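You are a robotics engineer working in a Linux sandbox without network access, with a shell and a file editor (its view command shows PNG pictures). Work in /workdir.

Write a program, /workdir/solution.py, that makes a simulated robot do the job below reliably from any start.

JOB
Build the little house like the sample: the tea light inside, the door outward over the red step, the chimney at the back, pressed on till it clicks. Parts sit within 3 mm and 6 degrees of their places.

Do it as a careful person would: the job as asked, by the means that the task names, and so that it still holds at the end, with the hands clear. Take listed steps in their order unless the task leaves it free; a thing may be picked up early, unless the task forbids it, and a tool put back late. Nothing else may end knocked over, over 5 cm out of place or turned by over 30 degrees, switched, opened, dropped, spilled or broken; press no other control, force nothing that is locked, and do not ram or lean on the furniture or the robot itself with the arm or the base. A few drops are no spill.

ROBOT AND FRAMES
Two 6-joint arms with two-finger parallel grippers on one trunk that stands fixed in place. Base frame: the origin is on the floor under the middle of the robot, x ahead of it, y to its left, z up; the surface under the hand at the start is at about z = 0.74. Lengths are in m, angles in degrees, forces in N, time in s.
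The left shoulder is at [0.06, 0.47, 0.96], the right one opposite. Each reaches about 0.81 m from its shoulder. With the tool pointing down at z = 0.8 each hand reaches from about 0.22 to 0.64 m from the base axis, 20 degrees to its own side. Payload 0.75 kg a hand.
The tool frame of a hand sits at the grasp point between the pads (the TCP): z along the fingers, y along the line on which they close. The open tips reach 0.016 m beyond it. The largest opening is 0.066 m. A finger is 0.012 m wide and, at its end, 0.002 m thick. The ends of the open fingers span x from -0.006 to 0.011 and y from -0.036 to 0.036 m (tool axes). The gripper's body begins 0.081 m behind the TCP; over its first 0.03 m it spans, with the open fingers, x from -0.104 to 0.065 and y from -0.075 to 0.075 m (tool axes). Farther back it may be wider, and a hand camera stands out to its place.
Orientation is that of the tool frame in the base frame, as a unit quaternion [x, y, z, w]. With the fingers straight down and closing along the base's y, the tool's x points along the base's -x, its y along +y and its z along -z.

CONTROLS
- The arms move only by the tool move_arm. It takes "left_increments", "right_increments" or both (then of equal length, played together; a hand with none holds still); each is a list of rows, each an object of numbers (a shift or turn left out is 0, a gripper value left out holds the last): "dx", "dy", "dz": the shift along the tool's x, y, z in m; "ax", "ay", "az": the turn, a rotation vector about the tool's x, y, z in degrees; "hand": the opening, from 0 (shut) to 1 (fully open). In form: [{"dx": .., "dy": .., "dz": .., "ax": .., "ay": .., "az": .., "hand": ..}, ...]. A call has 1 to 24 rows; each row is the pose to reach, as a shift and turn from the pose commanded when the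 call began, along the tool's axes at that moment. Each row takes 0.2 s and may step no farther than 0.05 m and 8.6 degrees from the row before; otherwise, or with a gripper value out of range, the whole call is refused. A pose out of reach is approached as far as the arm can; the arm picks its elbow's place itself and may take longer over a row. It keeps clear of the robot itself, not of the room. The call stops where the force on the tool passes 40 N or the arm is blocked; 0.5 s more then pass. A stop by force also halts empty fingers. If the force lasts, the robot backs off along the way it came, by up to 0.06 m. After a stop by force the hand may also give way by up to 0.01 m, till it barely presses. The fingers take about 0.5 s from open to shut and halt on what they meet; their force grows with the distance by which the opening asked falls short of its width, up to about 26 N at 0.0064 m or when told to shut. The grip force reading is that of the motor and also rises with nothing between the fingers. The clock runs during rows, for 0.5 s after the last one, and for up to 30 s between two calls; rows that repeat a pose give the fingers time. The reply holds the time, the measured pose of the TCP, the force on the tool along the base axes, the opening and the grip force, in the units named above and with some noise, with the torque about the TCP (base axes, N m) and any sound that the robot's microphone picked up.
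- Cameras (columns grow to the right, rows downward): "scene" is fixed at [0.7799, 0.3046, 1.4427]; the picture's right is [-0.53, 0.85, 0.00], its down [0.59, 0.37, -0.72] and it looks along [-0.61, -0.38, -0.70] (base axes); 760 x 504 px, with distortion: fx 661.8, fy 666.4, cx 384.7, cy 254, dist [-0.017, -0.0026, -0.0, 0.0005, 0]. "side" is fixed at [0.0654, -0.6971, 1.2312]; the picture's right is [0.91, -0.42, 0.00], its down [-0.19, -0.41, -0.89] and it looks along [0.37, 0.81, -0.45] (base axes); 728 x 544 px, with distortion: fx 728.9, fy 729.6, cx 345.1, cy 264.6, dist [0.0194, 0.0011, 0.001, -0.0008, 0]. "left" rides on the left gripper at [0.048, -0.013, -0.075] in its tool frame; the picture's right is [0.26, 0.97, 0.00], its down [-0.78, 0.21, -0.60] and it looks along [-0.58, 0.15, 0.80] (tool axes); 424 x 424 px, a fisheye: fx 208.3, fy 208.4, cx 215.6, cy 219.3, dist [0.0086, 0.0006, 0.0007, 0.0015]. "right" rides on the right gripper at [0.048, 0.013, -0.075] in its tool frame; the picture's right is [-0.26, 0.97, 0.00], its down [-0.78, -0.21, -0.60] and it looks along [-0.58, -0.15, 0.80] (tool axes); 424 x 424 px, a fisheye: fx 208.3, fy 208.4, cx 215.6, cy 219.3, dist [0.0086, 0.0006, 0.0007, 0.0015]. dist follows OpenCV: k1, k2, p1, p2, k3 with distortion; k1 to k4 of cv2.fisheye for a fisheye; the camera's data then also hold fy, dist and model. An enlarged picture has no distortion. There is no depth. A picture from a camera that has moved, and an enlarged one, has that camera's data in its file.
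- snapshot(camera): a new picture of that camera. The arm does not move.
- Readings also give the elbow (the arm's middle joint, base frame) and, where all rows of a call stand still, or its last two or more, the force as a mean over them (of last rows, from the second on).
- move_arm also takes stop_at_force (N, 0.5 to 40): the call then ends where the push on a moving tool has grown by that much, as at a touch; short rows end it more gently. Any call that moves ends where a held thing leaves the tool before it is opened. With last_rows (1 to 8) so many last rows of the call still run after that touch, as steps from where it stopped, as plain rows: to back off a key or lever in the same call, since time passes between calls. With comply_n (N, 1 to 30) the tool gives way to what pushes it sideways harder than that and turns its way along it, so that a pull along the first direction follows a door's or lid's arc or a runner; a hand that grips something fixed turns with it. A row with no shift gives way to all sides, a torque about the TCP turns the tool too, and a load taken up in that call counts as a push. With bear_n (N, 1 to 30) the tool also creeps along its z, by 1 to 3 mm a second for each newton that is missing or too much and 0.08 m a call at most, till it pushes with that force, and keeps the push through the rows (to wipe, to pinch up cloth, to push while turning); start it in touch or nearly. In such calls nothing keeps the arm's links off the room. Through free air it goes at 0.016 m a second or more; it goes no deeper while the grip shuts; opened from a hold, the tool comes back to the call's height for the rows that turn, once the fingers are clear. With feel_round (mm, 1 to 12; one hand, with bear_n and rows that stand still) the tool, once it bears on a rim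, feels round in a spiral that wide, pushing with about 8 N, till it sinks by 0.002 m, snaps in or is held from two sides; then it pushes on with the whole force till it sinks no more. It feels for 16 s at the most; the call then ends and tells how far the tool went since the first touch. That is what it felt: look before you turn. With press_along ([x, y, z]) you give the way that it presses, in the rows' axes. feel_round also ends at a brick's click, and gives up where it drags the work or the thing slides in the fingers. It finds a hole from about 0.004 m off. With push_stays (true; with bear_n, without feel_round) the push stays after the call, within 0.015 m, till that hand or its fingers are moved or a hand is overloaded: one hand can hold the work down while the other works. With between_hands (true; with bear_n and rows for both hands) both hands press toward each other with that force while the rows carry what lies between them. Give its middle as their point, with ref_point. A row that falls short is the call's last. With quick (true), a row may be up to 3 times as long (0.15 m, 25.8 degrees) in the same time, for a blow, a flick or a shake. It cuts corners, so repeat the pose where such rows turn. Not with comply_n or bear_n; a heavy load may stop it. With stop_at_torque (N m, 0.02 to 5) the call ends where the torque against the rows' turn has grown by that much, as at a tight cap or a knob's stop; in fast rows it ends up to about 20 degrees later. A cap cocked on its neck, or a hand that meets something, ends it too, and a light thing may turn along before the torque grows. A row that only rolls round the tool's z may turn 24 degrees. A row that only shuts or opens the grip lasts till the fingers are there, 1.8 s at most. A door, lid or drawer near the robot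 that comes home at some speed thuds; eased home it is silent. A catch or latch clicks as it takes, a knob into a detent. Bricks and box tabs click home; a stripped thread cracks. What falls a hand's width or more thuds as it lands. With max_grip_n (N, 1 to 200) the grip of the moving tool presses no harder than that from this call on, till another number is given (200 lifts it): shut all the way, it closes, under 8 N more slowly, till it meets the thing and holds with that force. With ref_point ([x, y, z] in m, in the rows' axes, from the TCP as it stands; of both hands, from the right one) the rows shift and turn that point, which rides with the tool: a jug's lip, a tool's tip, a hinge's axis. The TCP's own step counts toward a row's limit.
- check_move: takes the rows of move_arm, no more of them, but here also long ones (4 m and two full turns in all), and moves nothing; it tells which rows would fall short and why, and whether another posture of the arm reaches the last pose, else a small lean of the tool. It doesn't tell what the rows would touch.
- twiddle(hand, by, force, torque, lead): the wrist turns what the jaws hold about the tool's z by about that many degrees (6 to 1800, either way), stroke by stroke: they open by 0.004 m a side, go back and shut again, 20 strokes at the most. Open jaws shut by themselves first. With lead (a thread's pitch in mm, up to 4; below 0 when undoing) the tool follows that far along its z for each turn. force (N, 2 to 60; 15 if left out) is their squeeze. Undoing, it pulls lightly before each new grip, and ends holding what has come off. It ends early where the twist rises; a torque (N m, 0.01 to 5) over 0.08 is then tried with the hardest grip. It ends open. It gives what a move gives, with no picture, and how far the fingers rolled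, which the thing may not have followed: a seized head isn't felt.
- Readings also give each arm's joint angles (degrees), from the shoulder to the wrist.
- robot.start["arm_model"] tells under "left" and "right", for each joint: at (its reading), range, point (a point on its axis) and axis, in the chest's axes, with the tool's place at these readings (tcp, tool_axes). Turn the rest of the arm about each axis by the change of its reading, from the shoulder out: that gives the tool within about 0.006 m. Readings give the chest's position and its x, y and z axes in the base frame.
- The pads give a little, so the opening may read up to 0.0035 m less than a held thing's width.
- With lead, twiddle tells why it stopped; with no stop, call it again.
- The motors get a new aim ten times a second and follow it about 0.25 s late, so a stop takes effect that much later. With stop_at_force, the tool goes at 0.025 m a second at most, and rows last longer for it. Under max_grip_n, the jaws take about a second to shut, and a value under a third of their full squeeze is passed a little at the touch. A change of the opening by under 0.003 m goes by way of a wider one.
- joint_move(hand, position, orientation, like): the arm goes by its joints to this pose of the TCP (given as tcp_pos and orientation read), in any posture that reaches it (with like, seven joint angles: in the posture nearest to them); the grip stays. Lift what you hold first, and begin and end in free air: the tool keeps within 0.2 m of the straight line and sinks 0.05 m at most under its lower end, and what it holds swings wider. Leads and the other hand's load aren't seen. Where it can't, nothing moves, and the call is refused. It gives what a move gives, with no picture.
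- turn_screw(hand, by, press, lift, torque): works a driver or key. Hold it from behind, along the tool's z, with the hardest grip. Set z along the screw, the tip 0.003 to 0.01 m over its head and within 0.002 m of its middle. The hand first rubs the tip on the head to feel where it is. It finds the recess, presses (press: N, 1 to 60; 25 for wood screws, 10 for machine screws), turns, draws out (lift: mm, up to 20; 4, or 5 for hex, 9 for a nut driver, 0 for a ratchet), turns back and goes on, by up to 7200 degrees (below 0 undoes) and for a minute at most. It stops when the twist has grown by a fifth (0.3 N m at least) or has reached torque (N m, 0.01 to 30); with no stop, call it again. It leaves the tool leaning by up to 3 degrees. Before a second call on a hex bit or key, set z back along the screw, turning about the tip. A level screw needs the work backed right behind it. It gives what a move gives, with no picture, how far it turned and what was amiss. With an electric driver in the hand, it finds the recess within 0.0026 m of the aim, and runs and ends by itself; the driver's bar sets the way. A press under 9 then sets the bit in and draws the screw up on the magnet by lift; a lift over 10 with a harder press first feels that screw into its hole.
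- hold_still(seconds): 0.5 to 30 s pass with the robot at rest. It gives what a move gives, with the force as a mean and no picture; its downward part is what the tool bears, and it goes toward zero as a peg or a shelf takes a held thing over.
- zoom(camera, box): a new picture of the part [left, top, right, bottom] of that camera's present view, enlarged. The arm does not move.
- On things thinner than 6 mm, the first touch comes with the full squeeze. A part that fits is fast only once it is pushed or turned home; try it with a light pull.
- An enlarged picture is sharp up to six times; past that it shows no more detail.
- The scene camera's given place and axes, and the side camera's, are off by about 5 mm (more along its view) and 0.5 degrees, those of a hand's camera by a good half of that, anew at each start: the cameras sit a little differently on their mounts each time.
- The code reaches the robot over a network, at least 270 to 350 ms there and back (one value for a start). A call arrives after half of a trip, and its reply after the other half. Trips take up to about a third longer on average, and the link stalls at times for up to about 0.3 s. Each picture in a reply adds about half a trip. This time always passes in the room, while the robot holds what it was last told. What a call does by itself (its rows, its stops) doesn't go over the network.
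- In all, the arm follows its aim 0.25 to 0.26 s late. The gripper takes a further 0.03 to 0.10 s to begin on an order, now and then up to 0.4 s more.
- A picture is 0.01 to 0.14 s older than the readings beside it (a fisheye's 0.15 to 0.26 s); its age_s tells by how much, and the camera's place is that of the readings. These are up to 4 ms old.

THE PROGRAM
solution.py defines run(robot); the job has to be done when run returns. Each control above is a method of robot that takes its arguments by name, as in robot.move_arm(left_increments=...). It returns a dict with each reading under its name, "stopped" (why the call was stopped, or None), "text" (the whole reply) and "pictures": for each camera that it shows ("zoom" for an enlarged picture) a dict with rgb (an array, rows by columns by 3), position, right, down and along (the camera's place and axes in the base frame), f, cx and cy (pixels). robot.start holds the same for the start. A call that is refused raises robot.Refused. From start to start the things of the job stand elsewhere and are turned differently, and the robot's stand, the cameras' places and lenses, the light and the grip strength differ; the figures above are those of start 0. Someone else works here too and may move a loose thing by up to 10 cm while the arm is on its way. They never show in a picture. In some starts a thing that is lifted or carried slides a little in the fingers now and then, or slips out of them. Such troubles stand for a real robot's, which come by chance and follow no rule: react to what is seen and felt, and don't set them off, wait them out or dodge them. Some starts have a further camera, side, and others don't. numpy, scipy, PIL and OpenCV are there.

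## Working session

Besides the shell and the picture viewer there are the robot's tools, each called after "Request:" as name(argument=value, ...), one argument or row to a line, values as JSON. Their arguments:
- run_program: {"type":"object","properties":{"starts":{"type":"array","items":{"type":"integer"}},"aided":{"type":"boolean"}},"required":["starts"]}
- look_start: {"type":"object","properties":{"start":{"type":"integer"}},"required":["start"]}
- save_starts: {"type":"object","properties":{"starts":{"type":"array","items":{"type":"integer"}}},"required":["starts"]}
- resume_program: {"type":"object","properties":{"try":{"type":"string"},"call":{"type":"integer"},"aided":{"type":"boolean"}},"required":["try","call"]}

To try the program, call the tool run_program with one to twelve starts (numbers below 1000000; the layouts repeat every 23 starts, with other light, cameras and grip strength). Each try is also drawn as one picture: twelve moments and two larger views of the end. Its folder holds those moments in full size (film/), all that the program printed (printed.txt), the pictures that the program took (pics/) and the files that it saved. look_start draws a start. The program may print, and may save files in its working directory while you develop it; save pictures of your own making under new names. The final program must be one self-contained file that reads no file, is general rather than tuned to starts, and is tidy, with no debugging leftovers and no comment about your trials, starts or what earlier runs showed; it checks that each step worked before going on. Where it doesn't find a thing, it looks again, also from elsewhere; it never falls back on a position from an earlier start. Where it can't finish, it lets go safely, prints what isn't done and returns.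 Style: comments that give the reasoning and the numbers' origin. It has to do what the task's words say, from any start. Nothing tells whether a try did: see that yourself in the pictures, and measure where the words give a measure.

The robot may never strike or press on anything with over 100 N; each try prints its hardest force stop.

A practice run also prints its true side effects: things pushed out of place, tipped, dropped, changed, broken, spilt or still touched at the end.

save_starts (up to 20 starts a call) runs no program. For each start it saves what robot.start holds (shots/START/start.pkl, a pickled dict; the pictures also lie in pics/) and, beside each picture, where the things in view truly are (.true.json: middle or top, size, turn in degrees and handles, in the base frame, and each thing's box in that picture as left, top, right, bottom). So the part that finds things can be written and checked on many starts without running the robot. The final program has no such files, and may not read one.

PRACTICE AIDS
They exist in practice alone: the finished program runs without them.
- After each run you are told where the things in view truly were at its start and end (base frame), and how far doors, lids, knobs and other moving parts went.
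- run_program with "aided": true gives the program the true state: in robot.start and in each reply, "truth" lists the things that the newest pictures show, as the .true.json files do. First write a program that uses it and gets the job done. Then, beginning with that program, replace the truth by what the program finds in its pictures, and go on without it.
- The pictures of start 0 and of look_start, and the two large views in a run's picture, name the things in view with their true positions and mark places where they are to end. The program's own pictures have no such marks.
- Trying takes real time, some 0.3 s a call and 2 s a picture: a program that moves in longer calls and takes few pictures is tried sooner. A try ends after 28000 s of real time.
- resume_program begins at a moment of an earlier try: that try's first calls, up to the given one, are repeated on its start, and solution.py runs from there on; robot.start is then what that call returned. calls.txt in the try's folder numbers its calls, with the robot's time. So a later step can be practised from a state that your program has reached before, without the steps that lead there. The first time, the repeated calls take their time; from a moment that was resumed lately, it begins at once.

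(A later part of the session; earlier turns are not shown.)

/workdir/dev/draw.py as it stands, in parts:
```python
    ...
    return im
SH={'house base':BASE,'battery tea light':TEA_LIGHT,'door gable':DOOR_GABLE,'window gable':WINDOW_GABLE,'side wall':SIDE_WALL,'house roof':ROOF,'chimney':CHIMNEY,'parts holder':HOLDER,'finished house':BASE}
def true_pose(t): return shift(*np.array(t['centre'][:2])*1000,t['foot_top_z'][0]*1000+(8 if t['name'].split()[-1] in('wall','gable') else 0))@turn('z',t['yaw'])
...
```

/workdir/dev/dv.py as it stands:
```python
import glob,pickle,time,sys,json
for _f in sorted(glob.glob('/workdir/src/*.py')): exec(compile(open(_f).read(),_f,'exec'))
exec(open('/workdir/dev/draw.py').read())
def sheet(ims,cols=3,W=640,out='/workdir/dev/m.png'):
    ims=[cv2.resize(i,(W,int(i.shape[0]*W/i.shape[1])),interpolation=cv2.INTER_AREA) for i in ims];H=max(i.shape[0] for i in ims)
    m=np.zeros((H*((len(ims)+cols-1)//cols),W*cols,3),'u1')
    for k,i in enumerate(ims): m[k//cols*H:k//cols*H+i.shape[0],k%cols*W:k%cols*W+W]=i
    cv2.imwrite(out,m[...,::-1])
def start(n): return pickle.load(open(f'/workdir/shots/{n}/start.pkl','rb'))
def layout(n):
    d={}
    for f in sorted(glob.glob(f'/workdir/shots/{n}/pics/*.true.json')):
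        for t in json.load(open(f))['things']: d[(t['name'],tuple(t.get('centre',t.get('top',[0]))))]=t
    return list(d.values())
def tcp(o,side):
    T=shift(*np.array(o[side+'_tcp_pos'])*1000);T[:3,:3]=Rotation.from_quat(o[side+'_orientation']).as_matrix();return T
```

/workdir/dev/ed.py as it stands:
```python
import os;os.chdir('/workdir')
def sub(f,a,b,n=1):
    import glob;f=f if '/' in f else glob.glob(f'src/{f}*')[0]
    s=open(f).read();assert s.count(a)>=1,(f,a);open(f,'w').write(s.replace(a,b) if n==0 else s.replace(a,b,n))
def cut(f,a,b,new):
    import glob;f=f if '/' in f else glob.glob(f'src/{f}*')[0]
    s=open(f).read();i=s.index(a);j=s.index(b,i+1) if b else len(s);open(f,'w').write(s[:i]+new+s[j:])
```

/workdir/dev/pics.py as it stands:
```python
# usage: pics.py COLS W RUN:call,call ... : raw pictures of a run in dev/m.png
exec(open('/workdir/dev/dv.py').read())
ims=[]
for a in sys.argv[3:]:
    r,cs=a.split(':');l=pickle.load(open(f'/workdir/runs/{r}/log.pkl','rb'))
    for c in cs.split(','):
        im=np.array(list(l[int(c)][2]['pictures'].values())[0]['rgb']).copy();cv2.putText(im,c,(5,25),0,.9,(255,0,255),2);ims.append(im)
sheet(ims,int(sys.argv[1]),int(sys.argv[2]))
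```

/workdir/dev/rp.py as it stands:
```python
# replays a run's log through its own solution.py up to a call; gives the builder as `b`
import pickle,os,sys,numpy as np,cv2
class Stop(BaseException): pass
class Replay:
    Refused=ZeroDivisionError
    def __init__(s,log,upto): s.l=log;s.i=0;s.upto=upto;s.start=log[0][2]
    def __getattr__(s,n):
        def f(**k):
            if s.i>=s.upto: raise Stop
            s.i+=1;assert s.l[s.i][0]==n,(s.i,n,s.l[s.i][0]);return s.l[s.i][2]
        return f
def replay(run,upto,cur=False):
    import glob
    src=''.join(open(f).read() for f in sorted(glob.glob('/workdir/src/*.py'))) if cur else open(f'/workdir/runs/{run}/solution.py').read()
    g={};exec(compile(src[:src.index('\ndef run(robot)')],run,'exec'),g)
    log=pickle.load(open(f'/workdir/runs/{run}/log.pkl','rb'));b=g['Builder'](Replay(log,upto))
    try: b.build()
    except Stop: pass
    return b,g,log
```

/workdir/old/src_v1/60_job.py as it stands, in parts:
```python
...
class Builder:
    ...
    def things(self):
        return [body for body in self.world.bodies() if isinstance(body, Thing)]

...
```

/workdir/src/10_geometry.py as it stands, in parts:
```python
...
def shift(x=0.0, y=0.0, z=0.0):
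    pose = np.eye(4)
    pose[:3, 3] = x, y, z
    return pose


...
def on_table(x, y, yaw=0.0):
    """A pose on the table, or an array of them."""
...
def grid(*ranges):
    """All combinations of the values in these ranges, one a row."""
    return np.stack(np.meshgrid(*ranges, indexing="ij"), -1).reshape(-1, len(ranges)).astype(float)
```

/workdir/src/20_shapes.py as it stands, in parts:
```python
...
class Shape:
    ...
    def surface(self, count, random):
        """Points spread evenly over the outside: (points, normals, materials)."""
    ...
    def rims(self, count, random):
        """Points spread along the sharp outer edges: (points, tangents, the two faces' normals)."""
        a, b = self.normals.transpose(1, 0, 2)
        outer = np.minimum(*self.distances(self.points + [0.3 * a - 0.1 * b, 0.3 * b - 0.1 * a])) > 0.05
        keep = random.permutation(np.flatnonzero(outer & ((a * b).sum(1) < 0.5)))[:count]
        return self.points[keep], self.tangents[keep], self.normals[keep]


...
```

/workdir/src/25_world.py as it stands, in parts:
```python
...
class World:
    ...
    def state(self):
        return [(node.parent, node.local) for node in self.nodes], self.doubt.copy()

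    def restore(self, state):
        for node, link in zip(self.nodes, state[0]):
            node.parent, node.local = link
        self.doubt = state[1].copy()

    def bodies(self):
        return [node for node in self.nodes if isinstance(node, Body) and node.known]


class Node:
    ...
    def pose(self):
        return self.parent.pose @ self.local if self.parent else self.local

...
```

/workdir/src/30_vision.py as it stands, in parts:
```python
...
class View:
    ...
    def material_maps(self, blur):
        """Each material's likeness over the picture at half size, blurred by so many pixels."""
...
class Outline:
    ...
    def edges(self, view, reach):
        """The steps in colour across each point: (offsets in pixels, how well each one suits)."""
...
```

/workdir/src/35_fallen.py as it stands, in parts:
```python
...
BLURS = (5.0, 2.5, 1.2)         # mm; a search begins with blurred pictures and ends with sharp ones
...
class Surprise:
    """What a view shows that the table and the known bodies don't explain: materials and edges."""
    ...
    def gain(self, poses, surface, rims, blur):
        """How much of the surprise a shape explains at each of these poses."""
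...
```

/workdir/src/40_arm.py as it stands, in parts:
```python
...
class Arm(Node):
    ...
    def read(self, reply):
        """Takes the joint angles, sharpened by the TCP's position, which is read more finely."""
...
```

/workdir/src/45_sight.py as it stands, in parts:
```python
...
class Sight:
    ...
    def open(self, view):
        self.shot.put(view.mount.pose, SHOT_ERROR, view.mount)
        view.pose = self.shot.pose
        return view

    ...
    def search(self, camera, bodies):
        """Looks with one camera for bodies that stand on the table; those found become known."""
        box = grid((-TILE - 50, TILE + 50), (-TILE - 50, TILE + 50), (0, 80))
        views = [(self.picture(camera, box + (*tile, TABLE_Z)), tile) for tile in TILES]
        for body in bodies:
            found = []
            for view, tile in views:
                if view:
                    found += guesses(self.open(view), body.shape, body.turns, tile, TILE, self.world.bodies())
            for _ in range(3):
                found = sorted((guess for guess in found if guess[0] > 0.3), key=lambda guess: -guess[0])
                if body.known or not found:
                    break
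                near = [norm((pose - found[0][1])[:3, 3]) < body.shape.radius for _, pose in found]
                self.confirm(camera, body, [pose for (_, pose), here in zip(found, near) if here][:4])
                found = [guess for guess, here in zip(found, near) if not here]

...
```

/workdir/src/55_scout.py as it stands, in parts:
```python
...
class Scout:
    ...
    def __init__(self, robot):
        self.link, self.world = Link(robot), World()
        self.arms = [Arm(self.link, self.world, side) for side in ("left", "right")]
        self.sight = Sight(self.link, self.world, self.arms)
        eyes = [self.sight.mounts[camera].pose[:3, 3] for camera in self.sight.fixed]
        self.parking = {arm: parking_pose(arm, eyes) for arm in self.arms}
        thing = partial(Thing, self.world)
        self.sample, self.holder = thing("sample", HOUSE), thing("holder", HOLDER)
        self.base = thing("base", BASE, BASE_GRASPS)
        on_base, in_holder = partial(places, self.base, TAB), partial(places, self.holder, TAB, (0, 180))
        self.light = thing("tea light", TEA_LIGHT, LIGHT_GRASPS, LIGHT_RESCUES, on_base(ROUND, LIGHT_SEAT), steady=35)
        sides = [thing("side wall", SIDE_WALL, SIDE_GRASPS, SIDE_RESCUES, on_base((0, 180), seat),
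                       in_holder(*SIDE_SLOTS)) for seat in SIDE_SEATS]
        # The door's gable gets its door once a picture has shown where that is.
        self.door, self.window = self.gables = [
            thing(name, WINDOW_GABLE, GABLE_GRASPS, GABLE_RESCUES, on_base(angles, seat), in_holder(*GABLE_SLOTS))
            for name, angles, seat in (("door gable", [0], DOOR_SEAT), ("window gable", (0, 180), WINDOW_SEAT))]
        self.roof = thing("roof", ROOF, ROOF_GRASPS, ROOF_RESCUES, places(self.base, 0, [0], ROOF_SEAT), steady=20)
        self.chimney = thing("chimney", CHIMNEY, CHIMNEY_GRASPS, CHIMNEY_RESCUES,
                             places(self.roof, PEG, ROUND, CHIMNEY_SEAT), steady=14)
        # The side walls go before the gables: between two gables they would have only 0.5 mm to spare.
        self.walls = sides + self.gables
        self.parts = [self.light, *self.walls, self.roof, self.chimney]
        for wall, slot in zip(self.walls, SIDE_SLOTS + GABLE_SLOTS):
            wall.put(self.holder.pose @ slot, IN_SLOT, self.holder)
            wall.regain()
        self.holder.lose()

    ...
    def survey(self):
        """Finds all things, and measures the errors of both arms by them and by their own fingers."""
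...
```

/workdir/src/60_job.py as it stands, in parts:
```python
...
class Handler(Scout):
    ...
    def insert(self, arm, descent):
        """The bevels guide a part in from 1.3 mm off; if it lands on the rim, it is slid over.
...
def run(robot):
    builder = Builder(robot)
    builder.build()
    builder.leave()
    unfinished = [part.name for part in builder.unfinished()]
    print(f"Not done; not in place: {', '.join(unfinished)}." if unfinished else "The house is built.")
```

```bash
cd /workdir && cat src/35_fallen.py; ls shots | tr '\n' ' '; ls runs | grep -c start; ls runs/*/log.pkl | wc -l; head -c 900 dev/b1.py
```

```text
# ----------------------------------------------------------------------------------------------
# Finding a fallen part, which may lie in any position and on other things.
# ----------------------------------------------------------------------------------------------

SLANTS = 8                      # edges are sorted into so many directions
BLURS = (5.0, 2.5, 1.2)         # mm; a search begins with blurred pictures and ends with sharp ones


def edge_maps(rgb):
    """For each direction, from 0 to 1, where a picture has sharp edges. Shadows and grain are soft."""
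    offsets, logs, steps = grid(range(-9, 10), range(-9, 10)) @ (1j, 1), np.log(rgb + 10), []
    for slant in range(SLANTS):
        turned = (offsets * np.exp(-1j * np.pi * slant / SLANTS)).reshape(19, 19)
        fine, soft = (turned.imag * np.exp(-(turned.imag / s) ** 2 / 2 - (turned.real / 3) ** 2 / 2) / s ** 3
                      for s in (1.1, 3.0))
        steps.append(norm(cv2.filter2D(logs, -1, fine), axis=-1) - norm(cv2.filter2D(logs, -1, soft), axis=-1))
    steps = np.maximum(steps, 1e-6)
    noise = max(np.median(steps.max(0)), 0.03)
    return np.clip(steps / noise / 2 - 1, 0, 1) * (steps / steps.max(0)) ** 2


class Surprise:
    """What a view shows that the table and the known bodies don't explain: materials and edges."""

    def __init__(self, view, centre):
        self.view, likeness = view, view.material_maps(0.6)
        rows, columns = likeness.shape[1:]
        rays = view.rays(grid(range(rows), range(columns))[:, ::-1] * 2 + 0.5)
        depth, material, owner, normal = cast(view.pose[:3, 3], rays, view.others)
        self.depth, expected = depth.reshape(rows, columns), material.reshape(rows, columns)
        # Known edges may be a pixel or two off, so any material expected that near will do.
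        explained = np.max([plain * binary_dilation(expected == kind)
                            for kind, plain in enumerate([*likeness, 1])], axis=0)
        self.materials = ((likeness - explained) * (expected < UNKNOWN)).astype(np.float32)
        faces = (material + 10 * owner + normal @ (0.3, 0.7, 1.1)).reshape(rows, columns)
        free = ~binary_dilation((expected == UNKNOWN) | (norm(np.gradient(faces), axis=0) > 0.01))
        edges = [cv2.resize(cv2.dilate(m, None), (columns, rows), interpolation=cv2.INTER_AREA) * free
                 for m in edge_maps(view.rgb)]
        self.edges = {}
        for blur in BLURS:
            size = max(blur * view.focal[0] / norm(view.pose[:3, 3] - centre) / 2, 0.6)
            near = np.minimum([1.5 * size * cv2.GaussianBlur(m, None, size) for m in edges], 1)
            # Where edges run all ways, one in the right direction says little.
            self.edges[blur] = near - 0.7 * near.mean(0) - 0.1 * cv2.GaussianBlur(free.astype(np.float32), None, size)

    def locate(self, points):
        """For points in the camera's frame: their rows and columns in the maps, and whether they show."""
        pixels = self.view.pixels(points)
        x, y = (np.clip(pixels[..., k] / 2 + 0.25, 0, self.depth.shape[1 - k] - 1).astype(int) for k in (0, 1))
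        return y, x, self.view.shows(pixels) & (norm(points, axis=-1) < self.depth[y, x] + 2)

    def gain(self, poses, surface, rims, blur):
        """How much of the surprise a shape explains at each of these poses."""
        relative = (inv(self.view.pose) @ poses).astype(np.float32)
        rotations, shifts = relative[:, :3, :3].transpose(0, 2, 1), relative[:, None, :3, 3]
        to_eye = -(rotations @ unit(shifts).transpose(0, 2, 1))[..., 0]
        points, normals, materials = surface
        y, x, shown = self.locate(points @ rotations + shifts)
        colour = (self.materials[materials, y, x] * np.maximum(to_eye @ normals.T, 0) * shown).mean(1)
        points, tangents, normals = rims
        points, tangents = points @ rotations + shifts, tangents @ rotations
        along = tangents[..., :2] * points[..., 2:] - points[..., :2] * tangents[..., 2:]
        slants = np.round(np.arctan2(along[..., 1], along[..., 0]) * SLANTS / np.pi).astype(int) % SLANTS
        y, x, shown = self.locate(points)
        shown &= np.maximum(to_eye @ normals[:, 0].T, to_eye @ normals[:, 1].T) > 0
        return 2 * colour + (self.edges[blur][slants, y, x] * shown).mean(1)


def likely_poses(views, shape, centre, reach, ground):
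    """A few poses near a centre that best explain what is new in several views, the best first.

    Many poses climb by random steps, never sinking into the table or the bodies on it (`ground`).
    As the parts look much the same when turned over, the best one is also tried in all its turns.
    """
    random, surprises = np.random.default_rng(0), [Surprise(view, centre) for view in views]
    surface, rims = ([(points - shape.middle).astype(np.float32), ways.astype(np.float32), rest]
                     for points, ways, rest in (shape.surface(100, random), shape.rims(80, random)))
    feelers, half = random.permutation(shape.feelers)[:120] - shape.middle, int(reach + shape.radius)
    spots = centre[:2] + grid(range(-half, half), range(-half, half))
    heights = cv2.erode(relief(spots, ground).reshape(2 * half, -1), None)

    def lowest(poses):
        points = feelers @ poses[:, :3, :3].transpose(0, 2, 1)
        cells = np.clip(points[..., :2] + poses[:, None, :2, 3] - centre[:2] + half, 0, 2 * half - 1).astype(int)
        return (heights[cells[..., 0], cells[..., 1]] - points[..., 2]).max(1)

    def gains(poses, blur):
        floor = lowest(poses)
        poses[:, 2, 3] = np.clip(poses[:, 2, 3], floor - TAB, floor + 3)
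        return sum(surprise.gain(poses, surface, rims, blur) for surprise in surprises)

    def climb(poses, blur, rounds, tries):
        for step in np.geomspace(2.5, 0.7, rounds) * blur:
            brood = np.repeat(poses, tries, axis=0)
            moves = random.normal(size=(len(brood), 6)) * step * (random.random((len(brood), 6)) < 0.5)
            moves[::tries] = 0
            brood[:, :3, 3] += moves[:, :3] / 2
            brood[:, :3, :3] = Rotation.from_rotvec(moves[:, 3:] / shape.radius).as_matrix() @ brood[:, :3, :3]
            scores = gains(brood, blur).reshape(-1, tries)
            poses = brood[np.arange(len(poses)) * tries + scores.argmax(1)]
        return poses[np.argsort(-scores.max(1))]

    cube, count = Rotation.create_group("O").as_matrix(), 12000
    poses = on_table(*(centre[:2] + random.uniform(-reach, reach, (count, 2))).T, random.uniform(0, 360, count))
    poses[::2, :3, :3] = Rotation.from_quat(random.normal(size=(count // 2, 4))).as_matrix()
    poses[:, :3, :3] = poses[:, :3, :3] @ random.choice(cube, count)
    poses[:, 2, 3] = lowest(poses)
    coarse, medium, fine = BLURS
    poses = climb(climb(poses, coarse, 1, 1)[:500], coarse, 8, 5)
    poses = climb(poses[:120], medium, 16, 6)
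    turned = np.repeat(poses[:1], len(cube), axis=0)
    turned[:, :3, :3] = poses[0, :3, :3] @ cube
    distinct = []
    for pose in climb(np.concatenate([poses[:30], climb(turned, medium, 16, 8)]), fine, 20, 8):
        pose = pose @ shift(*-shape.middle)
        if not any(shape.looks_the_same(inv(other) @ pose) for other in distinct):
            distinct.append(pose)
    return distinct[:8]


0 1 10 11 12 13 14 15 16 17 18 19 2 20 21 22 23 24 25 26 27 28 29 3 30 31 32 33 34 35 36 37 38 39 4 5 6 7 8 9 107
79
exec(open('/workdir/dev/dv.py').read());exec(open('/workdir/dev/dims.py').read())
def make(xa=7.4,xb=-2.4,y0=0,t0=1.5,zt=16,xa1=21.5,xb1=-16.5,yi1=4.4,yo1=24):
    return [Shape([Solid([(x,s*y,zt) for x in(xa,xb) for y in(y0,y0+t0)]+[(x,s*y,zt-50) for x in(xa1,xb1) for y in(yi1,yo1)],DARK),
       Solid([(x,s*y,zt-48) for x in(-17,23) for y in(3.5,26)]+[(x,s*y,z) for x in(-26,33) for y in(4.5,28) for z in(zt-59,zt-80)],UNKNOWN)]) for s in(-1,1)]
def case(pic,T,w):
    def f(shs):
        W=World();tool=Node(W);eye=Node(W,tool,inv(T)@View(pic).stated_pose,[2.5,2.5,4,.4,.4,.4]);bs=[Body(W,'f',s,tool) for s in shs]
        for b,s in zip(bs,(-1,1)): b.local=shift(y=s*w/2)
        return View(pic,eye),bs
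    return f
log=pickle.load(open('runs/009_start18/log.pkl','rb'));cases=[]
for n,k,o in log:
    if 'right_tcp_pos' in o: T=tcp(o,'right')
    if k.get('_tag')=='fing': cases.append(case(o
```

```bash
cd /workdir && cp -r src old/src_v7 && cat > /tmp/e.py <<'EOF'
exec(open('/workdir/dev/ed.py').read())
sub('35','''# Finding a fallen part, which may lie in any position and on other things.''','''# Finding things by their edges, also a fallen part, which may lie in any position and on others.''')
sub('35','''    """What a view shows that the table and the known bodies don't explain: materials and edges."""

    def __init__(self, view, centre):
        self.view, likeness = view, view.material_maps(0.6)
''','''    """What a view shows that the table and the known bodies don't explain, and a shape near a
    centre might: materials and edges."""

    def __init__(self, view, known, shape, centre):
        self.view, likeness, random = view, view.material_maps(0.6), np.random.default_rng(0)
        self.surface, self.rims = ([(points - shape.middle).astype(np.float32), ways.astype(np.float32), rest]
                                   for points, ways, rest in (shape.surface(100, random), shape.rims(80, random)))
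''')
sub('35','rays, view.others)','rays, known)')
sub('35','''    def gain(self, poses, surface, rims, blur):
        """How much of the surprise a shape explains at each of these poses."""''','''    def gain(self, poses, blur):
        """How much of the surprise the shape explains with its middle at each of these poses."""''')
sub('35','materials = surface','materials = self.surface');sub('35','normals = rims','normals = self.rims')
cut('35','''    random, surprises = np.random''','''    feelers, half''','''    random, surprises = np.random.default_rng(0), [Surprise(view, view.others, shape, centre) for view in views]
''')
sub('35','surprise.gain(poses, surface, rims, blur)','surprise.gain(poses, blur)')
sub('35','''def likely_poses(''','''def standing_poses(view, known, shape, centre):
    """The few upright poses near a centre that explain most, each facing another way."""
    surprise, steps, best = Surprise(view, known, shape, centre), np.linspace(-0.7, 0.7, 35) * shape.radius, []
    for yaw in range(0, 360, 4):
        poses = on_table(*(centre[:2] + grid(steps, steps)).T, yaw)
        gains = surprise.gain(poses @ shift(*shape.middle), BLURS[1])
        best.append((gains.max(), poses[gains.argmax()]))
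    return [pose for _, pose in sorted(best, key=lambda option: -option[0])[:6]]


def likely_poses(''')
EOF
python3 /tmp/e.py; grep -n "def on_table" -A9 src/10*; cat > dev/tstand.py <<'EOF'
import sys,glob,time;sys.path.insert(0,'/workdir/dev')
from rp import *
np.set_printoptions(precision=0,suppress=True,linewidth=200)
base=''.join(open(f).read() for f in sorted(glob.glob('/workdir/src/*.py')))
g={};exec(compile(base[:base.index('\ndef run(robot)')],'x','exec'),g)
NM={'holder':'parts holder','sample':'finished house','base':'house base','roof':'house roof','tea light':'battery tea light','chimney':'chimney'}
S=g['Sight'];tp=S.try_poses
def try_poses(s,views,body,poses,spread):
    if spread[0]==6:
        T=[t for t in truth if t['name']==NM[body.name] and np.hypot(*(np.array(t['middle'][:2])*1e3-poses[0][:2,3]))<max(body.shape.radius,25)]
        if T and body.name in sys.argv[1].split(','):
            t0=time.time();ps=g['standing_poses'](s.open(views[0]),s.world.bodies(),body.shape,poses[0][:3,3]);t=T[0]
            e=[(np.hypot(*(p[:2,3]-np.array(t['middle'][:2])*1e3)),(g['yaw_of'](p)-t['turn']+180)%360-180) for p in ps]
            ok=[i for i,(d,a) in enumerate(e) if d<16 and (body.is_round or abs(a)<6)]
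            out.append(f"{body.name[:2]}{ok[0] if ok else np.array(e[0])}")
    return tp(s,views,body,poses,spread)
S.try_poses=try_poses
for f in sorted(glob.glob('/workdir/runs/02[2-7]*/log.pkl'))[int(sys.argv[2])::int(sys.argv[3])]:
    try: log=pickle.load(open(f,'rb'))
    except Exception: continue
    R=Replay(log,24);out=[];truth=log[0][2]['truth']
    if isinstance(truth,dict): truth=sum(truth.values(),[])
    b=g['Builder'](R)
    try: b.survey()
    except (Stop,AssertionError): pass
    print(f.split('/')[-2][-8:],*out,end=' | ',flush=True);del log,R
EOF
python3 -c "
import pickle;l=pickle.load(open('/workdir/runs/027_start105/log.pkl','rb'));print(str(l[0][2]['truth'])[:400])"; nproc
```

```text
83:def on_table(x, y, yaw=0.0):
84-    """A pose on the table, or an array of them."""
85-    x, y, angle = np.broadcast_arrays(x, y, np.radians(yaw))
86-    pose = np.tile(shift(z=TABLE_Z), (*x.shape, 1, 1))
87-    pose[..., 0, 0] = pose[..., 1, 1] = np.cos(angle)
88-    pose[..., 1, 0], pose[..., 0, 1], pose[..., 0, 3], pose[..., 1, 3] = np.sin(angle), -np.sin(angle), x, y
89-    return pose
90-
91-
92-def stages(start, end, step, angle):
[{'name': 'house base', 'centre': [0.513, -0.042, 0.754], 'size': [0.13, 0.104, 0.029], 'yaw': -63.0, 'tilt': 0, 'foot_top_z': [0.74, 0.769]}, {'name': 'battery tea light', 'centre': [0.368, -0.09, 0.758], 'size': [0.037, 0.037, 0.036], 'yaw': -60.0, 'tilt': 0, 'foot_top_z': [0.74, 0.776]}, {'name': 'door gable', 'centre': [0.417, 0.126, 0.801], 'size': [0.076, 0.006, 0.106], 'yaw': -27.0, 'tilt':
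2
```

```bash
cd /workdir && sed -i "s/t\['middle'\]/t['centre']/g; s/t\['turn'\]/t['yaw']/" dev/tstand.py && export OMP_NUM_THREADS=1 OPENBLAS_NUM_THREADS=1; time (timeout 560 python3 dev/tstand.py 'holder,sample,base,roof,tea light,chimney' 0 2 > /tmp/a.txt 2>&1 & timeout 560 python3 dev/tstand.py 'holder,sample,base,roof,tea light,chimney' 1 2 > /tmp/b.txt 2>&1; wait); cat /tmp/a.txt; echo; cat /tmp/b.txt
```

```text
_start13 sa[21. -2.] ba0 ho0 ro0 te0 ch0 | _start46 sa0 ba0 ho[ 34. 105.] ro0 | _start61 sa1 ba3 ho0 ro0 te0 ch0 | _start63 sa4 ba[  2. 178.] ho1 ro5 te0 ch0 | _start65 sa2 ba[ 13. 178.] ho0 ro0 te0 ch0 | _start67 sa3 ba0 ho0 ro[   4. -176.] te0 ch0 | _start14 sa1 ba0 ho1 ro0 te0 ch0 | _start49 sa1 ba1 ho0 ro[   6. -178.] te[ 23. 121.] | _start51 sa[16.  1.] ba0 ho[15. 65.] ro[   3. -177.] te0 | _start53 sa2 ba[  8. 178.] ho[  39. -151.] ro4 te0 ch0 | _start55 sa0 ba0 ho1 ro0 te0 ch0 | _start66 ba0 ho[ 25. 159.] ro[41. 58.] | _start51 sa[16.  1.] ba0 ho[ 13. 109.] ro[   3. -169.] te1 | _start72 sa3 ba2 ho[ 34. 128.] ro0 ro[93. 86.] te0 ch0 | _start75 sa[24. -6.] ba1 ho[21. -7.] ro5 te[18. 90.] ch0 | _start81 sa0 ba0 ho4 ro0 te0 ch0 | _start85 sa[ 5. 11.] ba0 ho0 ro0 te0 ch0 | _start91 sa[13.  7.] ba0 ho1 ro[   7. -179.] te0 ch0 | 
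_start14 sa1 ba0 ho1 ro2 te0 ch0 | _start48 sa0 ba0 ho1 ro0 te0 ch0 | _start62 sa2 ba0 ho0 ro0 te0 ch0 | _start64 sa0 ba0 ho[ 26. 149.] ro0 te0 ch0 | _start66 ba0 ho5 ro[ 67. 166.] te0 ch0 | _start68 sa[ 10. 179.] ba0 ho[ 32. 133.] ro4 te0 ch0 | _start47 sa0 ba2 ho[ 13. 179.] ro0 te0 ch[ 17. -35.] | _start50 sa4 ba0 ho[ 33. 146.] ro0 ro2 te0 | _start52 sa5 ba0 ho1 ro[  7. 177.] te0 ch0 | _start54 sa2 ba0 ho1 ro0 te0 ch0 | _start57 sa[22.  0.] ba0 ho[  3. 109.] ro[   3. -159.] ch0 | _start71 sa[  17. -174.] ba0 ho[  18. -140.] ro3 te[ 19. 173.] ch0 | _start70 sa3 ba0 ho0 ro[  9. 179.] te0 ch0 | _start73 sa1 ba0 ho5 ro1 ro[103.  89.] te[26. 97.] | bash: 18138 Killed                     timeout 560 python3 dev/tstand.py 'holder,sample,base,roof,tea light,chimney' 1 2 > /tmp/b.txt 2>&1

real	9m20.059s
user	13m59.594s
sys	0m58.856s
```

```bash
cd /workdir && cp old/src_v7/35_fallen.py src/ && awk '/^class Outline/,/^class Fit/' src/30_vision.py
```

```text
class Outline:
    """The points on the bodies' edges that should show in a view, with the material on each side."""

    def __init__(self, view, bodies, others=()):
        eye, everything = view.pose[:3, 3], [*bodies, *others]
        owner = np.concatenate([np.full(len(b.shape.points), i) for i, b in enumerate(bodies)])
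        local = np.vstack([b.shape.points for b in bodies])
        points = np.vstack([apply(b.pose, b.shape.points) for b in bodies])
        tangents = np.vstack([b.shape.tangents @ b.pose[:3, :3].T for b in bodies])
        distance = norm(points - eye, axis=1)
        across = np.cross(unit(points - eye), tangents)
        keep = np.flatnonzero(view.shows(view.project(points)) & (norm(across, axis=1) > 0.03))
        owner, local, points, tangents = owner[keep], local[keep], points[keep], tangents[keep]
        distance, across = distance[keep], unit(across[keep])

        # Rays just beside an edge tell whether it is hidden and what lies on either side. Those
        # 2 pixels away must find the same, or the two sides would blur into a third material.
        hits = [cast(eye, unit(points + side * 0.01 * across - eye), everything) for side in (-1, 1)]
        (depth_a, a, owner_a, normal_a), (depth_b, b, owner_b, normal_b) = hits
        good = (np.abs(np.minimum(depth_a, depth_b) - distance) < 0.6) & (np.maximum(a, b) < UNKNOWN)
        apart = (owner_a != owner_b) | ((normal_a * normal_b).sum(1) < 0.3)
        good &= (a != b) | ((a == WHITE) & apart)
        good &= (np.maximum(a, b) > WHITE) | (points[:, 2] > TABLE_Z + 3)    # else lost in its own shadow
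        step = (2 * distance / view.focal[0])[:, None] * across
        for side, material in ((-1, a), (1, b)):
            rays = unit(points[good] + side * step[good] - eye)
            good[good] = cast(eye, rays, everything)[1] == material[good]

        # Edges that point at the camera crowd into few pixels: keep one point for each.
        pixels = view.project(points)
        keep = np.flatnonzero(good)
        keep = keep[np.unique((pixels[keep] / 2).round(), axis=0, return_index=True)[1]]
        self.owner, self.local, self.pixels = owner[keep], local[keep], pixels[keep]
        self.materials = np.c_[a[keep], b[keep]]
        self.along = unit(view.project(points[keep] + 0.05 * tangents[keep]) - self.pixels)
        self.normal = self.along[:, ::-1] * (1, -1)
        outward = view.project(points[keep] + 0.05 * across[keep]) - self.pixels
        self.normal *= np.sign((self.normal * outward).sum(1, keepdims=True))

    def edges(self, view, reach):
        """The steps in colour across each point: (offsets in pixels, how well each one suits)."""
        offsets = np.arange(-reach - 3, reach + 3.1, 0.5)
        line = self.pixels[:, None] + offsets[:, None] * self.normal[:, None]
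        colours = sum(sample(view.rgb, line + k * self.along[:, None]) for k in (-1, 0, 1)) / 3
        colours = cv2.GaussianBlur(colours, (7, 1), 1.2)
        slope = norm((colours[:, 7:-3] - colours[:, 3:-7]) / view.white, axis=-1)
        before, here, after = slope[:, :-2], slope[:, 1:-1], slope[:, 2:]
        a, b = self.materials[:, :1], self.materials[:, 1:]
        suits = view.likeness(colours[:, 1:-11], a) * view.likeness(colours[:, 11:-1], b)
        contrast = 0.05 + 0.35 * np.abs(np.exp(COLOURS[a, 0, 0]) - np.exp(COLOURS[b, 0, 0]))
        suits = suits * here ** 2 / (here ** 2 + contrast ** 2) * ((here > before) & (here >= after))
        exact = offsets[6:-6] + 0.25 * (before - after) / np.minimum(before + after - 2 * here, -1e-6)
        best = np.argsort(-suits, axis=1)[:, :4]
        return np.take_along_axis(exact, best, 1), np.take_along_axis(suits, best, 1)


class Play:
    """The ways in which some bodies may be off relative to a view's camera, each of unit spread."""

    def __init__(self, view, bodies):
        self.view, self.bodies, self.world = view, bodies, bodies[0].world
        self.others = view.others or [body for body in self.world.bodies() if body not in bodies]
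        relative = np.vstack([body.rates(body.pose) - view.camera.rates(body.pose) for body in bodies])
        sizes, ways = np.linalg.eigh(relative @ self.world.doubt @ relative.T)
        ways, sizes = ways[:, sizes > 1e-6], np.sqrt(sizes[sizes > 1e-6])
        self.motions = (ways * sizes).reshape(len(bodies), 6, -1)
        self.errors = self.world.doubt @ relative.T @ (ways / sizes)
        self.used = np.zeros(len(sizes))

    def pixel_rates(self, outline):
        """The outline's pixels now, and how they move with each way: (N, 2) and (N, 2, ways)."""
        points, rates = np.zeros_like(outline.local), np.zeros((len(outline.local), 3, len(self.used)))
        for i, (body, motion) in enumerate(zip(self.bodies, self.motions)):
            mine, pose = outline.owner == i, body.pose
            turned = np.cross(np.radians(motion[3:].T), outline.local[mine, None]).transpose(0, 2, 1)
            points[mine], rates[mine] = apply(pose, outline.local[mine]), pose[:3, :3] @ (motion[:3] + turned)
        pixels = self.view.project(points)
        lens = np.stack([(self.view.project(points + 0.05 * e) - pixels) / 0.05 for e in np.eye(3)], -1)
        return pixels, lens @ rates

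    def use(self, step):
        self.used = self.used + step
        errors = self.errors @ step
        for node in self.world.nodes:
            if errors[node.block].any():
                node.nudge(errors[node.block])
        self.view.pose = self.view.camera.pose

    def narrow(self, information):
        self.world.doubt -= self.errors @ (np.eye(len(self.used)) - inv(information)) @ self.errors.T


def rough_fit(play):
    """Brings the bodies within a few pixels by trying many poses, narrowing round the best ones."""
    random = np.random.default_rng(0)
    for narrowing in range(2):
        outline = Outline(play.view, play.bodies, play.others)
        chosen = random.permutation(np.flatnonzero(outline.materials.max(1, initial=0) > WHITE))[:160]
        if len(chosen) < 8:
            return
        pixels, rates = (x[chosen] for x in play.pixel_rates(outline))
        (a, b), normal = outline.materials[chosen].T, outline.normal[chosen]
        rates = rates.reshape(-1, len(play.used))
        _, sizes, ways = np.linalg.svd(rates, full_matrices=False)
        ways = ways[sizes > 2.5 * np.sqrt(len(chosen))]     # the rest is within the fine fit's reach
        if not len(ways):
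            return
        rates, used = rates @ ways.T, ways @ play.used
        mean, root = np.zeros(len(ways)), np.eye(len(ways)) * 1.2 * 0.4 ** narrowing
        for count in (3000, 1000, 600, 600, 600, 600):
            blur = int(np.clip(np.sqrt(((rates @ root) ** 2).sum() / len(chosen)) / 7, 1, 4)) * 0.6
            soft = play.view.material_maps(blur)
            tries = mean + random.normal(size=(count, len(mean))) @ root.T
            tries[0] = mean
            places = (pixels + (tries @ rates.T).reshape(count, -1, 2)) / 2
            sides = []
            for side, this, that in ((-1, a, b), (1, b, a)):
                at = places + side * (blur + 0.5) * normal + 0.25
                x, y = (np.clip(at[..., k], 0, soft.shape[2 - k] - 1).astype(int) for k in (0, 1))
                sides.append(np.maximum(soft[this, y, x] - 0.5 * soft[that, y, x], 0))
            score = np.sqrt(sides[0] * sides[1]).mean(1) - 0.002 * ((tries + used) ** 2).sum(1)
            best = tries[np.argsort(-score)[:25]]
            weights = np.geomspace(1, 0.1, len(best))
            mean = np.average(best, axis=0, weights=weights)
            root = np.linalg.cholesky(np.cov(best.T, aweights=weights) + 0.03 * root @ root.T)
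        play.use(mean @ ways)


class Fit:
```

```bash
cd /workdir && mkdir -p /tmp/heads && python3 - <<'EOF'
import pickle,glob
for f in sorted(glob.glob('/workdir/runs/02[2-7]*/log.pkl')):
    try: l=pickle.load(open(f,'rb'))
    except Exception: continue
    pickle.dump(l[:32],open('/tmp/heads/'+f.split('/')[-2]+'.pkl','wb'));del l
EOF
ls /tmp/heads | wc -l; cat > dev/tstand.py <<'EOF'
import sys,glob,time;sys.path.insert(0,'/workdir/dev')
from rp import *
np.set_printoptions(precision=0,suppress=True,linewidth=200)
base=''.join(open(f).read() for f in sorted(glob.glob('/workdir/old/src_v7/*.py'))).replace('if here][:4])','if here])')
g={};exec(compile(base[:base.index('\ndef run(robot)')],'x','exec'),g)
S=g['Sight'];tp=S.try_poses
def try_poses(s,views,body,poses,spread):
    if spread[0]==6:
        t=[t for t in truth if t['name']=='parts holder'][0];c=np.array(t['centre'][:2])*1e3
        if body.name=='holder' and np.hypot(*(c-poses[0][:2,3]))<90:
            st=s.world.state()
            for sp in 6,15:
                r='';t0=time.time()
                for p in poses[:18]:
                    sc=tp(s,views,body,[p],np.array([sp,sp,0,0,0,8.]));a=abs((g['yaw_of'](body.pose)-t['yaw']+180)%360-180)
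                    r+='T' if a<4 and np.hypot(*(body.pose[:2,3]-c))<16 and sc>.6 else 'w' if a>176 and sc>.4 else '-' if a<4 or a>176 else '.';s.world.restore(st)
                out.append(r)
            out.append('%.0fs'%(time.time()-t0));raise Stop
        poses=poses[:4]
    return tp(s,views,body,poses,spread)
S.try_poses=try_poses
for f in sorted(glob.glob('/tmp/heads/*'))[::-1][int(sys.argv[1])::int(sys.argv[2])]:
    log=pickle.load(open(f,'rb'));R=Replay(log,30);out=[];truth=log[0][2]['truth']
    b=g['Builder'](R)
    try: b.survey()
    except (Stop,AssertionError,IndexError): pass
    print(f[-7:-4],*out,flush=True)
EOF
export OMP_NUM_THREADS=1 OPENBLAS_NUM_THREADS=1; (timeout 400 python3 dev/tstand.py 0 2 > /tmp/a.txt 2>&1 & timeout 400 python3 dev/tstand.py 1 2 > /tmp/b.txt 2>&1; wait); cat /tmp/a.txt /tmp/b.txt
```

```text
65
t94 ..TTT.TT-....-..-. .TTTT.TT-....-..-. 3s
109 T-.-TTTT..-.....T. T-T-TTTT........T. 3s
107 TTTT........-T.... TTTTTT......wT.... 3s
105 ..--T-T..TT.TT.... ..--TwT..TT..T.... 2s
103 TT-...-..T.T.-w... TT-...-..T.TT--... 3s
t98 .-w..T.T.....T.... .-w..T.T.....T.... 2s
t96 TTw-..T.....T..... TTw-..T.....-..... 2s
t94 ..TTT.TT-....-..-. .TTTT.TT-....-..-. 3s
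101 .TT..-.......T-... .TT..-.......TTT.. 2s
t93 -TTT.T--T..T--...T -TTT.T.-T..T--...T 3s
t87 TwwT...T.Tw.ww.T.. TwwT...T.T.www.T.. 3s
t84 TTTTT.......-.T... TTTTT.......-.T.T. 3s
t80 Tww.T.Tw...w...T.. Tww.T.Tw.T.ww..T.. 2s
t78 wTT.-T.....-.....w wTT.wT.....w.....- 3s
t75 T-TT-............. TwTT-.w........... 3s
t91 T-TT-.T..--...T... T-TT-.-..--...T... 3s
t85 TTT.-.....-....... TTT.-.....-....... 3s
t81 T-T.T.....---..... T-T.T.....--...... 2s
t75 T-TT-.-........... TwTT-Tw........... 3s
t72 TTT-w..T...T...... TTT--T-T...T...... 2s
t51 TT.T-...T.....T... TT.T-.wTT.....T... 3s
t66
t55 .TT..--.....T..... TTT-.--T....T..... 2s
t53 TT..-.-........... TT..-T-..T...T.... 2s
t51 TT.-T...T...T..... TT.wT.wTT...T..... 2s
t49 TTT-T-T.T-........ TTTwT-T.T-........ 3s
t14 TTw...-..T.......w TTw...w..T.......w 2s
t67 TT-...T-.......... TTw..TTw-.T....... 3s
t65 -T-.T-T..........- wT-.T-T.....T....T 2s
t63 TTT-TT.-..-T...-.- TTT-TT.-..-T...-.. 3s
t61 .TT---TTT...-....- .TT---TTT...-T...- 3s
t46 TT.TT..T-.....-.T. TT.TT..T-....-w.T. 2s
t13 T.T........T-.-..- T.T.......wT-.w.ww 3s
110 T-T-.............. T-T--T......T..... 2s
108 TT.w..w.T......... TT.w..w.T......... 3s
106 TT-.-............. TT-.-............. 3s
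104 T-T.T-............ T-T.T-......-..... 2s
t99 T--T...T-......... T--T...T-......... 3s
t97 T.--T..T.-...-.... T.--T..T.-...-.... 3s
t95 TwT-TT-...-..T.... TwT-TT-...-..T...T 3s
102 TTT.--..--...T.... TTT.--..--...T.... 3s
100 T..TT...w......... T-.TT...-....-.... 2s
t92 TTTTw-.TwT.....-.- TTTT--.Tw......-.- 3s
t86 TTTTTT.w-.-..-w... TTTTTT.wwww..-w..T 2s
t83 TT-T....-......... TT-T....-.....T... 3s
t79 TTT-T--T.w-T...... TTT.T--Tww-T...... 2s
t77 T..TT-.....-...... T-.TT-.....-...... 3s
t66 T...--....-....... T-.---....-....... 3s
t88 TTT..-.......-.... TTT..w.......-T... 2s
t82 T--T-..-....-T...w T-wT-..-..T.TT...w 3s
t76 T--T.............. T--T..T........... 2s
t73 TT--.-.......w.... TT-.T-T......w.... 3s
t70 TT-.T-T-T.T....-T. TTw.TwT-T.T....-T. 2s
t71 TT--T-...-T-....-- TTT-T-...-Tw..-.-. 3s
t57 Tw.....TwwTw...T.. Tw.....TwwTw...T.. 3s
t54 TTT.-....-........ TTT.-....-........ 3s
t52 T-T.-.T--......... TwT...T.w.......w. 3s
t50 TT-............... TT.............T.. 2s
t47 T-TT-T-..-...-.... TwTTTT-..-...-.... 3s
t68 --.-T.T..T..T..... --.-T.T-.T..T..... 2s
t66 T...-......-...... T.-.--.....-...... 3s
t64 TT---T.......-.... TT---T.T.....-.... 2s
t62 T-TT..-........... T.TT..-w.......... 3s
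t48 --TT-TT..TT.-..-.- w-TTwTTT.TT.-.--.w 3s
t14 TTw...-..T........ TTw...w..T.......w 2s
```

```bash
cd /workdir && python3 - <<'EOF'
import pickle
l=pickle.load(open('/workdir/runs/027_start105/log.pkl','rb'))
for i in range(349,366):
    n,k,r=l[i]
    if n=='move_arm': print(i,len(k['left_increments']),r['left_tcp_pos'],r['left_wrist_force'],r['left_grip_width'],r.get('heard'),r['left_joint angles'])
    else: print(i,[(t['name'][:6],t['centre'],t['yaw'],t['tilt']) for t in r['truth'] if t['name'] in('side wall','house base') and t['centre'][1]<0])
EOF
grep -n "glide" dev/trace.py | cut -c1-250; python3 dev/pics.py 3 520 027_start105:352,353,354,364,365,366
```

```text
349 3 [0.3961, -0.1022, 0.8459] [0.2, -0.6, 1.9] 0.0051 None [64.2, 58.6, 0.0, 39.9, -18.4, 59.0, 49.7]
350 13 [0.3958, -0.1005, 0.8416] [-1.0, 2.2, -0.4] 0.0051 None [64.1, 58.6, 0.0, 40.5, -18.1, 58.8, 49.3]
351 13 [0.3975, -0.1014, 0.8457] [-2.5, 4.1, 0.0] 0.0051 None [64.1, 58.5, 0.0, 40.0, -18.2, 59.0, 49.2]
352 [('house ', [0.429, -0.077, 0.754], -114.0, 0), ('side w', [0.415, -0.11, 0.808], -24.0, 0)]
353 [('house ', [0.429, -0.077, 0.754], -114.0, 0), ('side w', [0.415, -0.11, 0.808], -24.0, 0)]
354 [('house ', [0.429, -0.077, 0.754], -114.0, 0), ('side w', [0.415, -0.11, 0.808], -24.0, 0)]
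355 24 [0.397, -0.0993, 0.8302] [-2.2, 4.2, 1.0] 0.0052 None [64.0, 59.1, 0.0, 41.7, -18.5, 57.1, 49.6]
356 3 [0.3965, -0.0994, 0.8309] [-0.9, 0.8, -0.2] 0.0052 None [64.0, 59.1, 0.0, 41.5, -18.4, 57.5, 49.6]
357 24 [0.3988, -0.1025, 0.8356] [-1.2, 3.0, 3.8] 0.0052 None [64.1, 58.8, 0.0, 41.7, -19.2, 56.3, 50.3]
358 1 [0.3982, -0.1017, 0.8358] [-1.9, 4.0, 3.3] 0.0052 None [64.1, 58.8, 0.0, 41.6, -19.1, 56.7, 50.3]
359 18 [0.3971, -0.1024, 0.8344] [-2.1, 3.3, 3.6] 0.0052 None [64.2, 59.3, 0.0, 40.8, -18.8, 57.4, 50.2]
360 18 [0.3949, -0.1016, 0.8313] [-2.1, 3.8, 4.2] 0.0052 None [64.3, 59.1, 0.0, 41.6, -18.8, 57.0, 50.0]
361 2 [0.3933, -0.1001, 0.8242] [-0.9, 3.0, 0.3] 0.0143 None [64.3, 59.7, 0.0, 41.4, -18.4, 57.4, 49.8]
362 21 [0.3917, -0.0958, 0.8459] [0.5, -1.5, -0.2] 0.0143 None [64.4, 55.9, 0.0, 45.0, -19.0, 56.9, 50.7]
363 3 [0.3776, -0.0901, 0.8654] [3.5, -6.3, -0.2] 0.0143 None [65.5, 51.5, 0.0, 49.6, -19.5, 57.3, 51.8]
364 [('house ', [0.429, -0.077, 0.754], -114.0, 0), ('side w', [0.424, -0.101, 0.784], -14.0, 61)]
365 [('house ', [0.429, -0.077, 0.754], -114.0, 0), ('side w', [0.424, -0.101, 0.784], -14.0, 61)]
37:def _glide(s,r,pose,*a,**k):
39:    _p('glide',(apply(s.pose,pt)-apply(pose,pt)).round(1),'push %g'%(a[1] if len(a)>1 else k.get('push',0)),'w %.1f'%s.width,'z %.1f'%(apply(pose,pt)[2]-740))
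40:_wrap(Arm,'glide',_glide)
```

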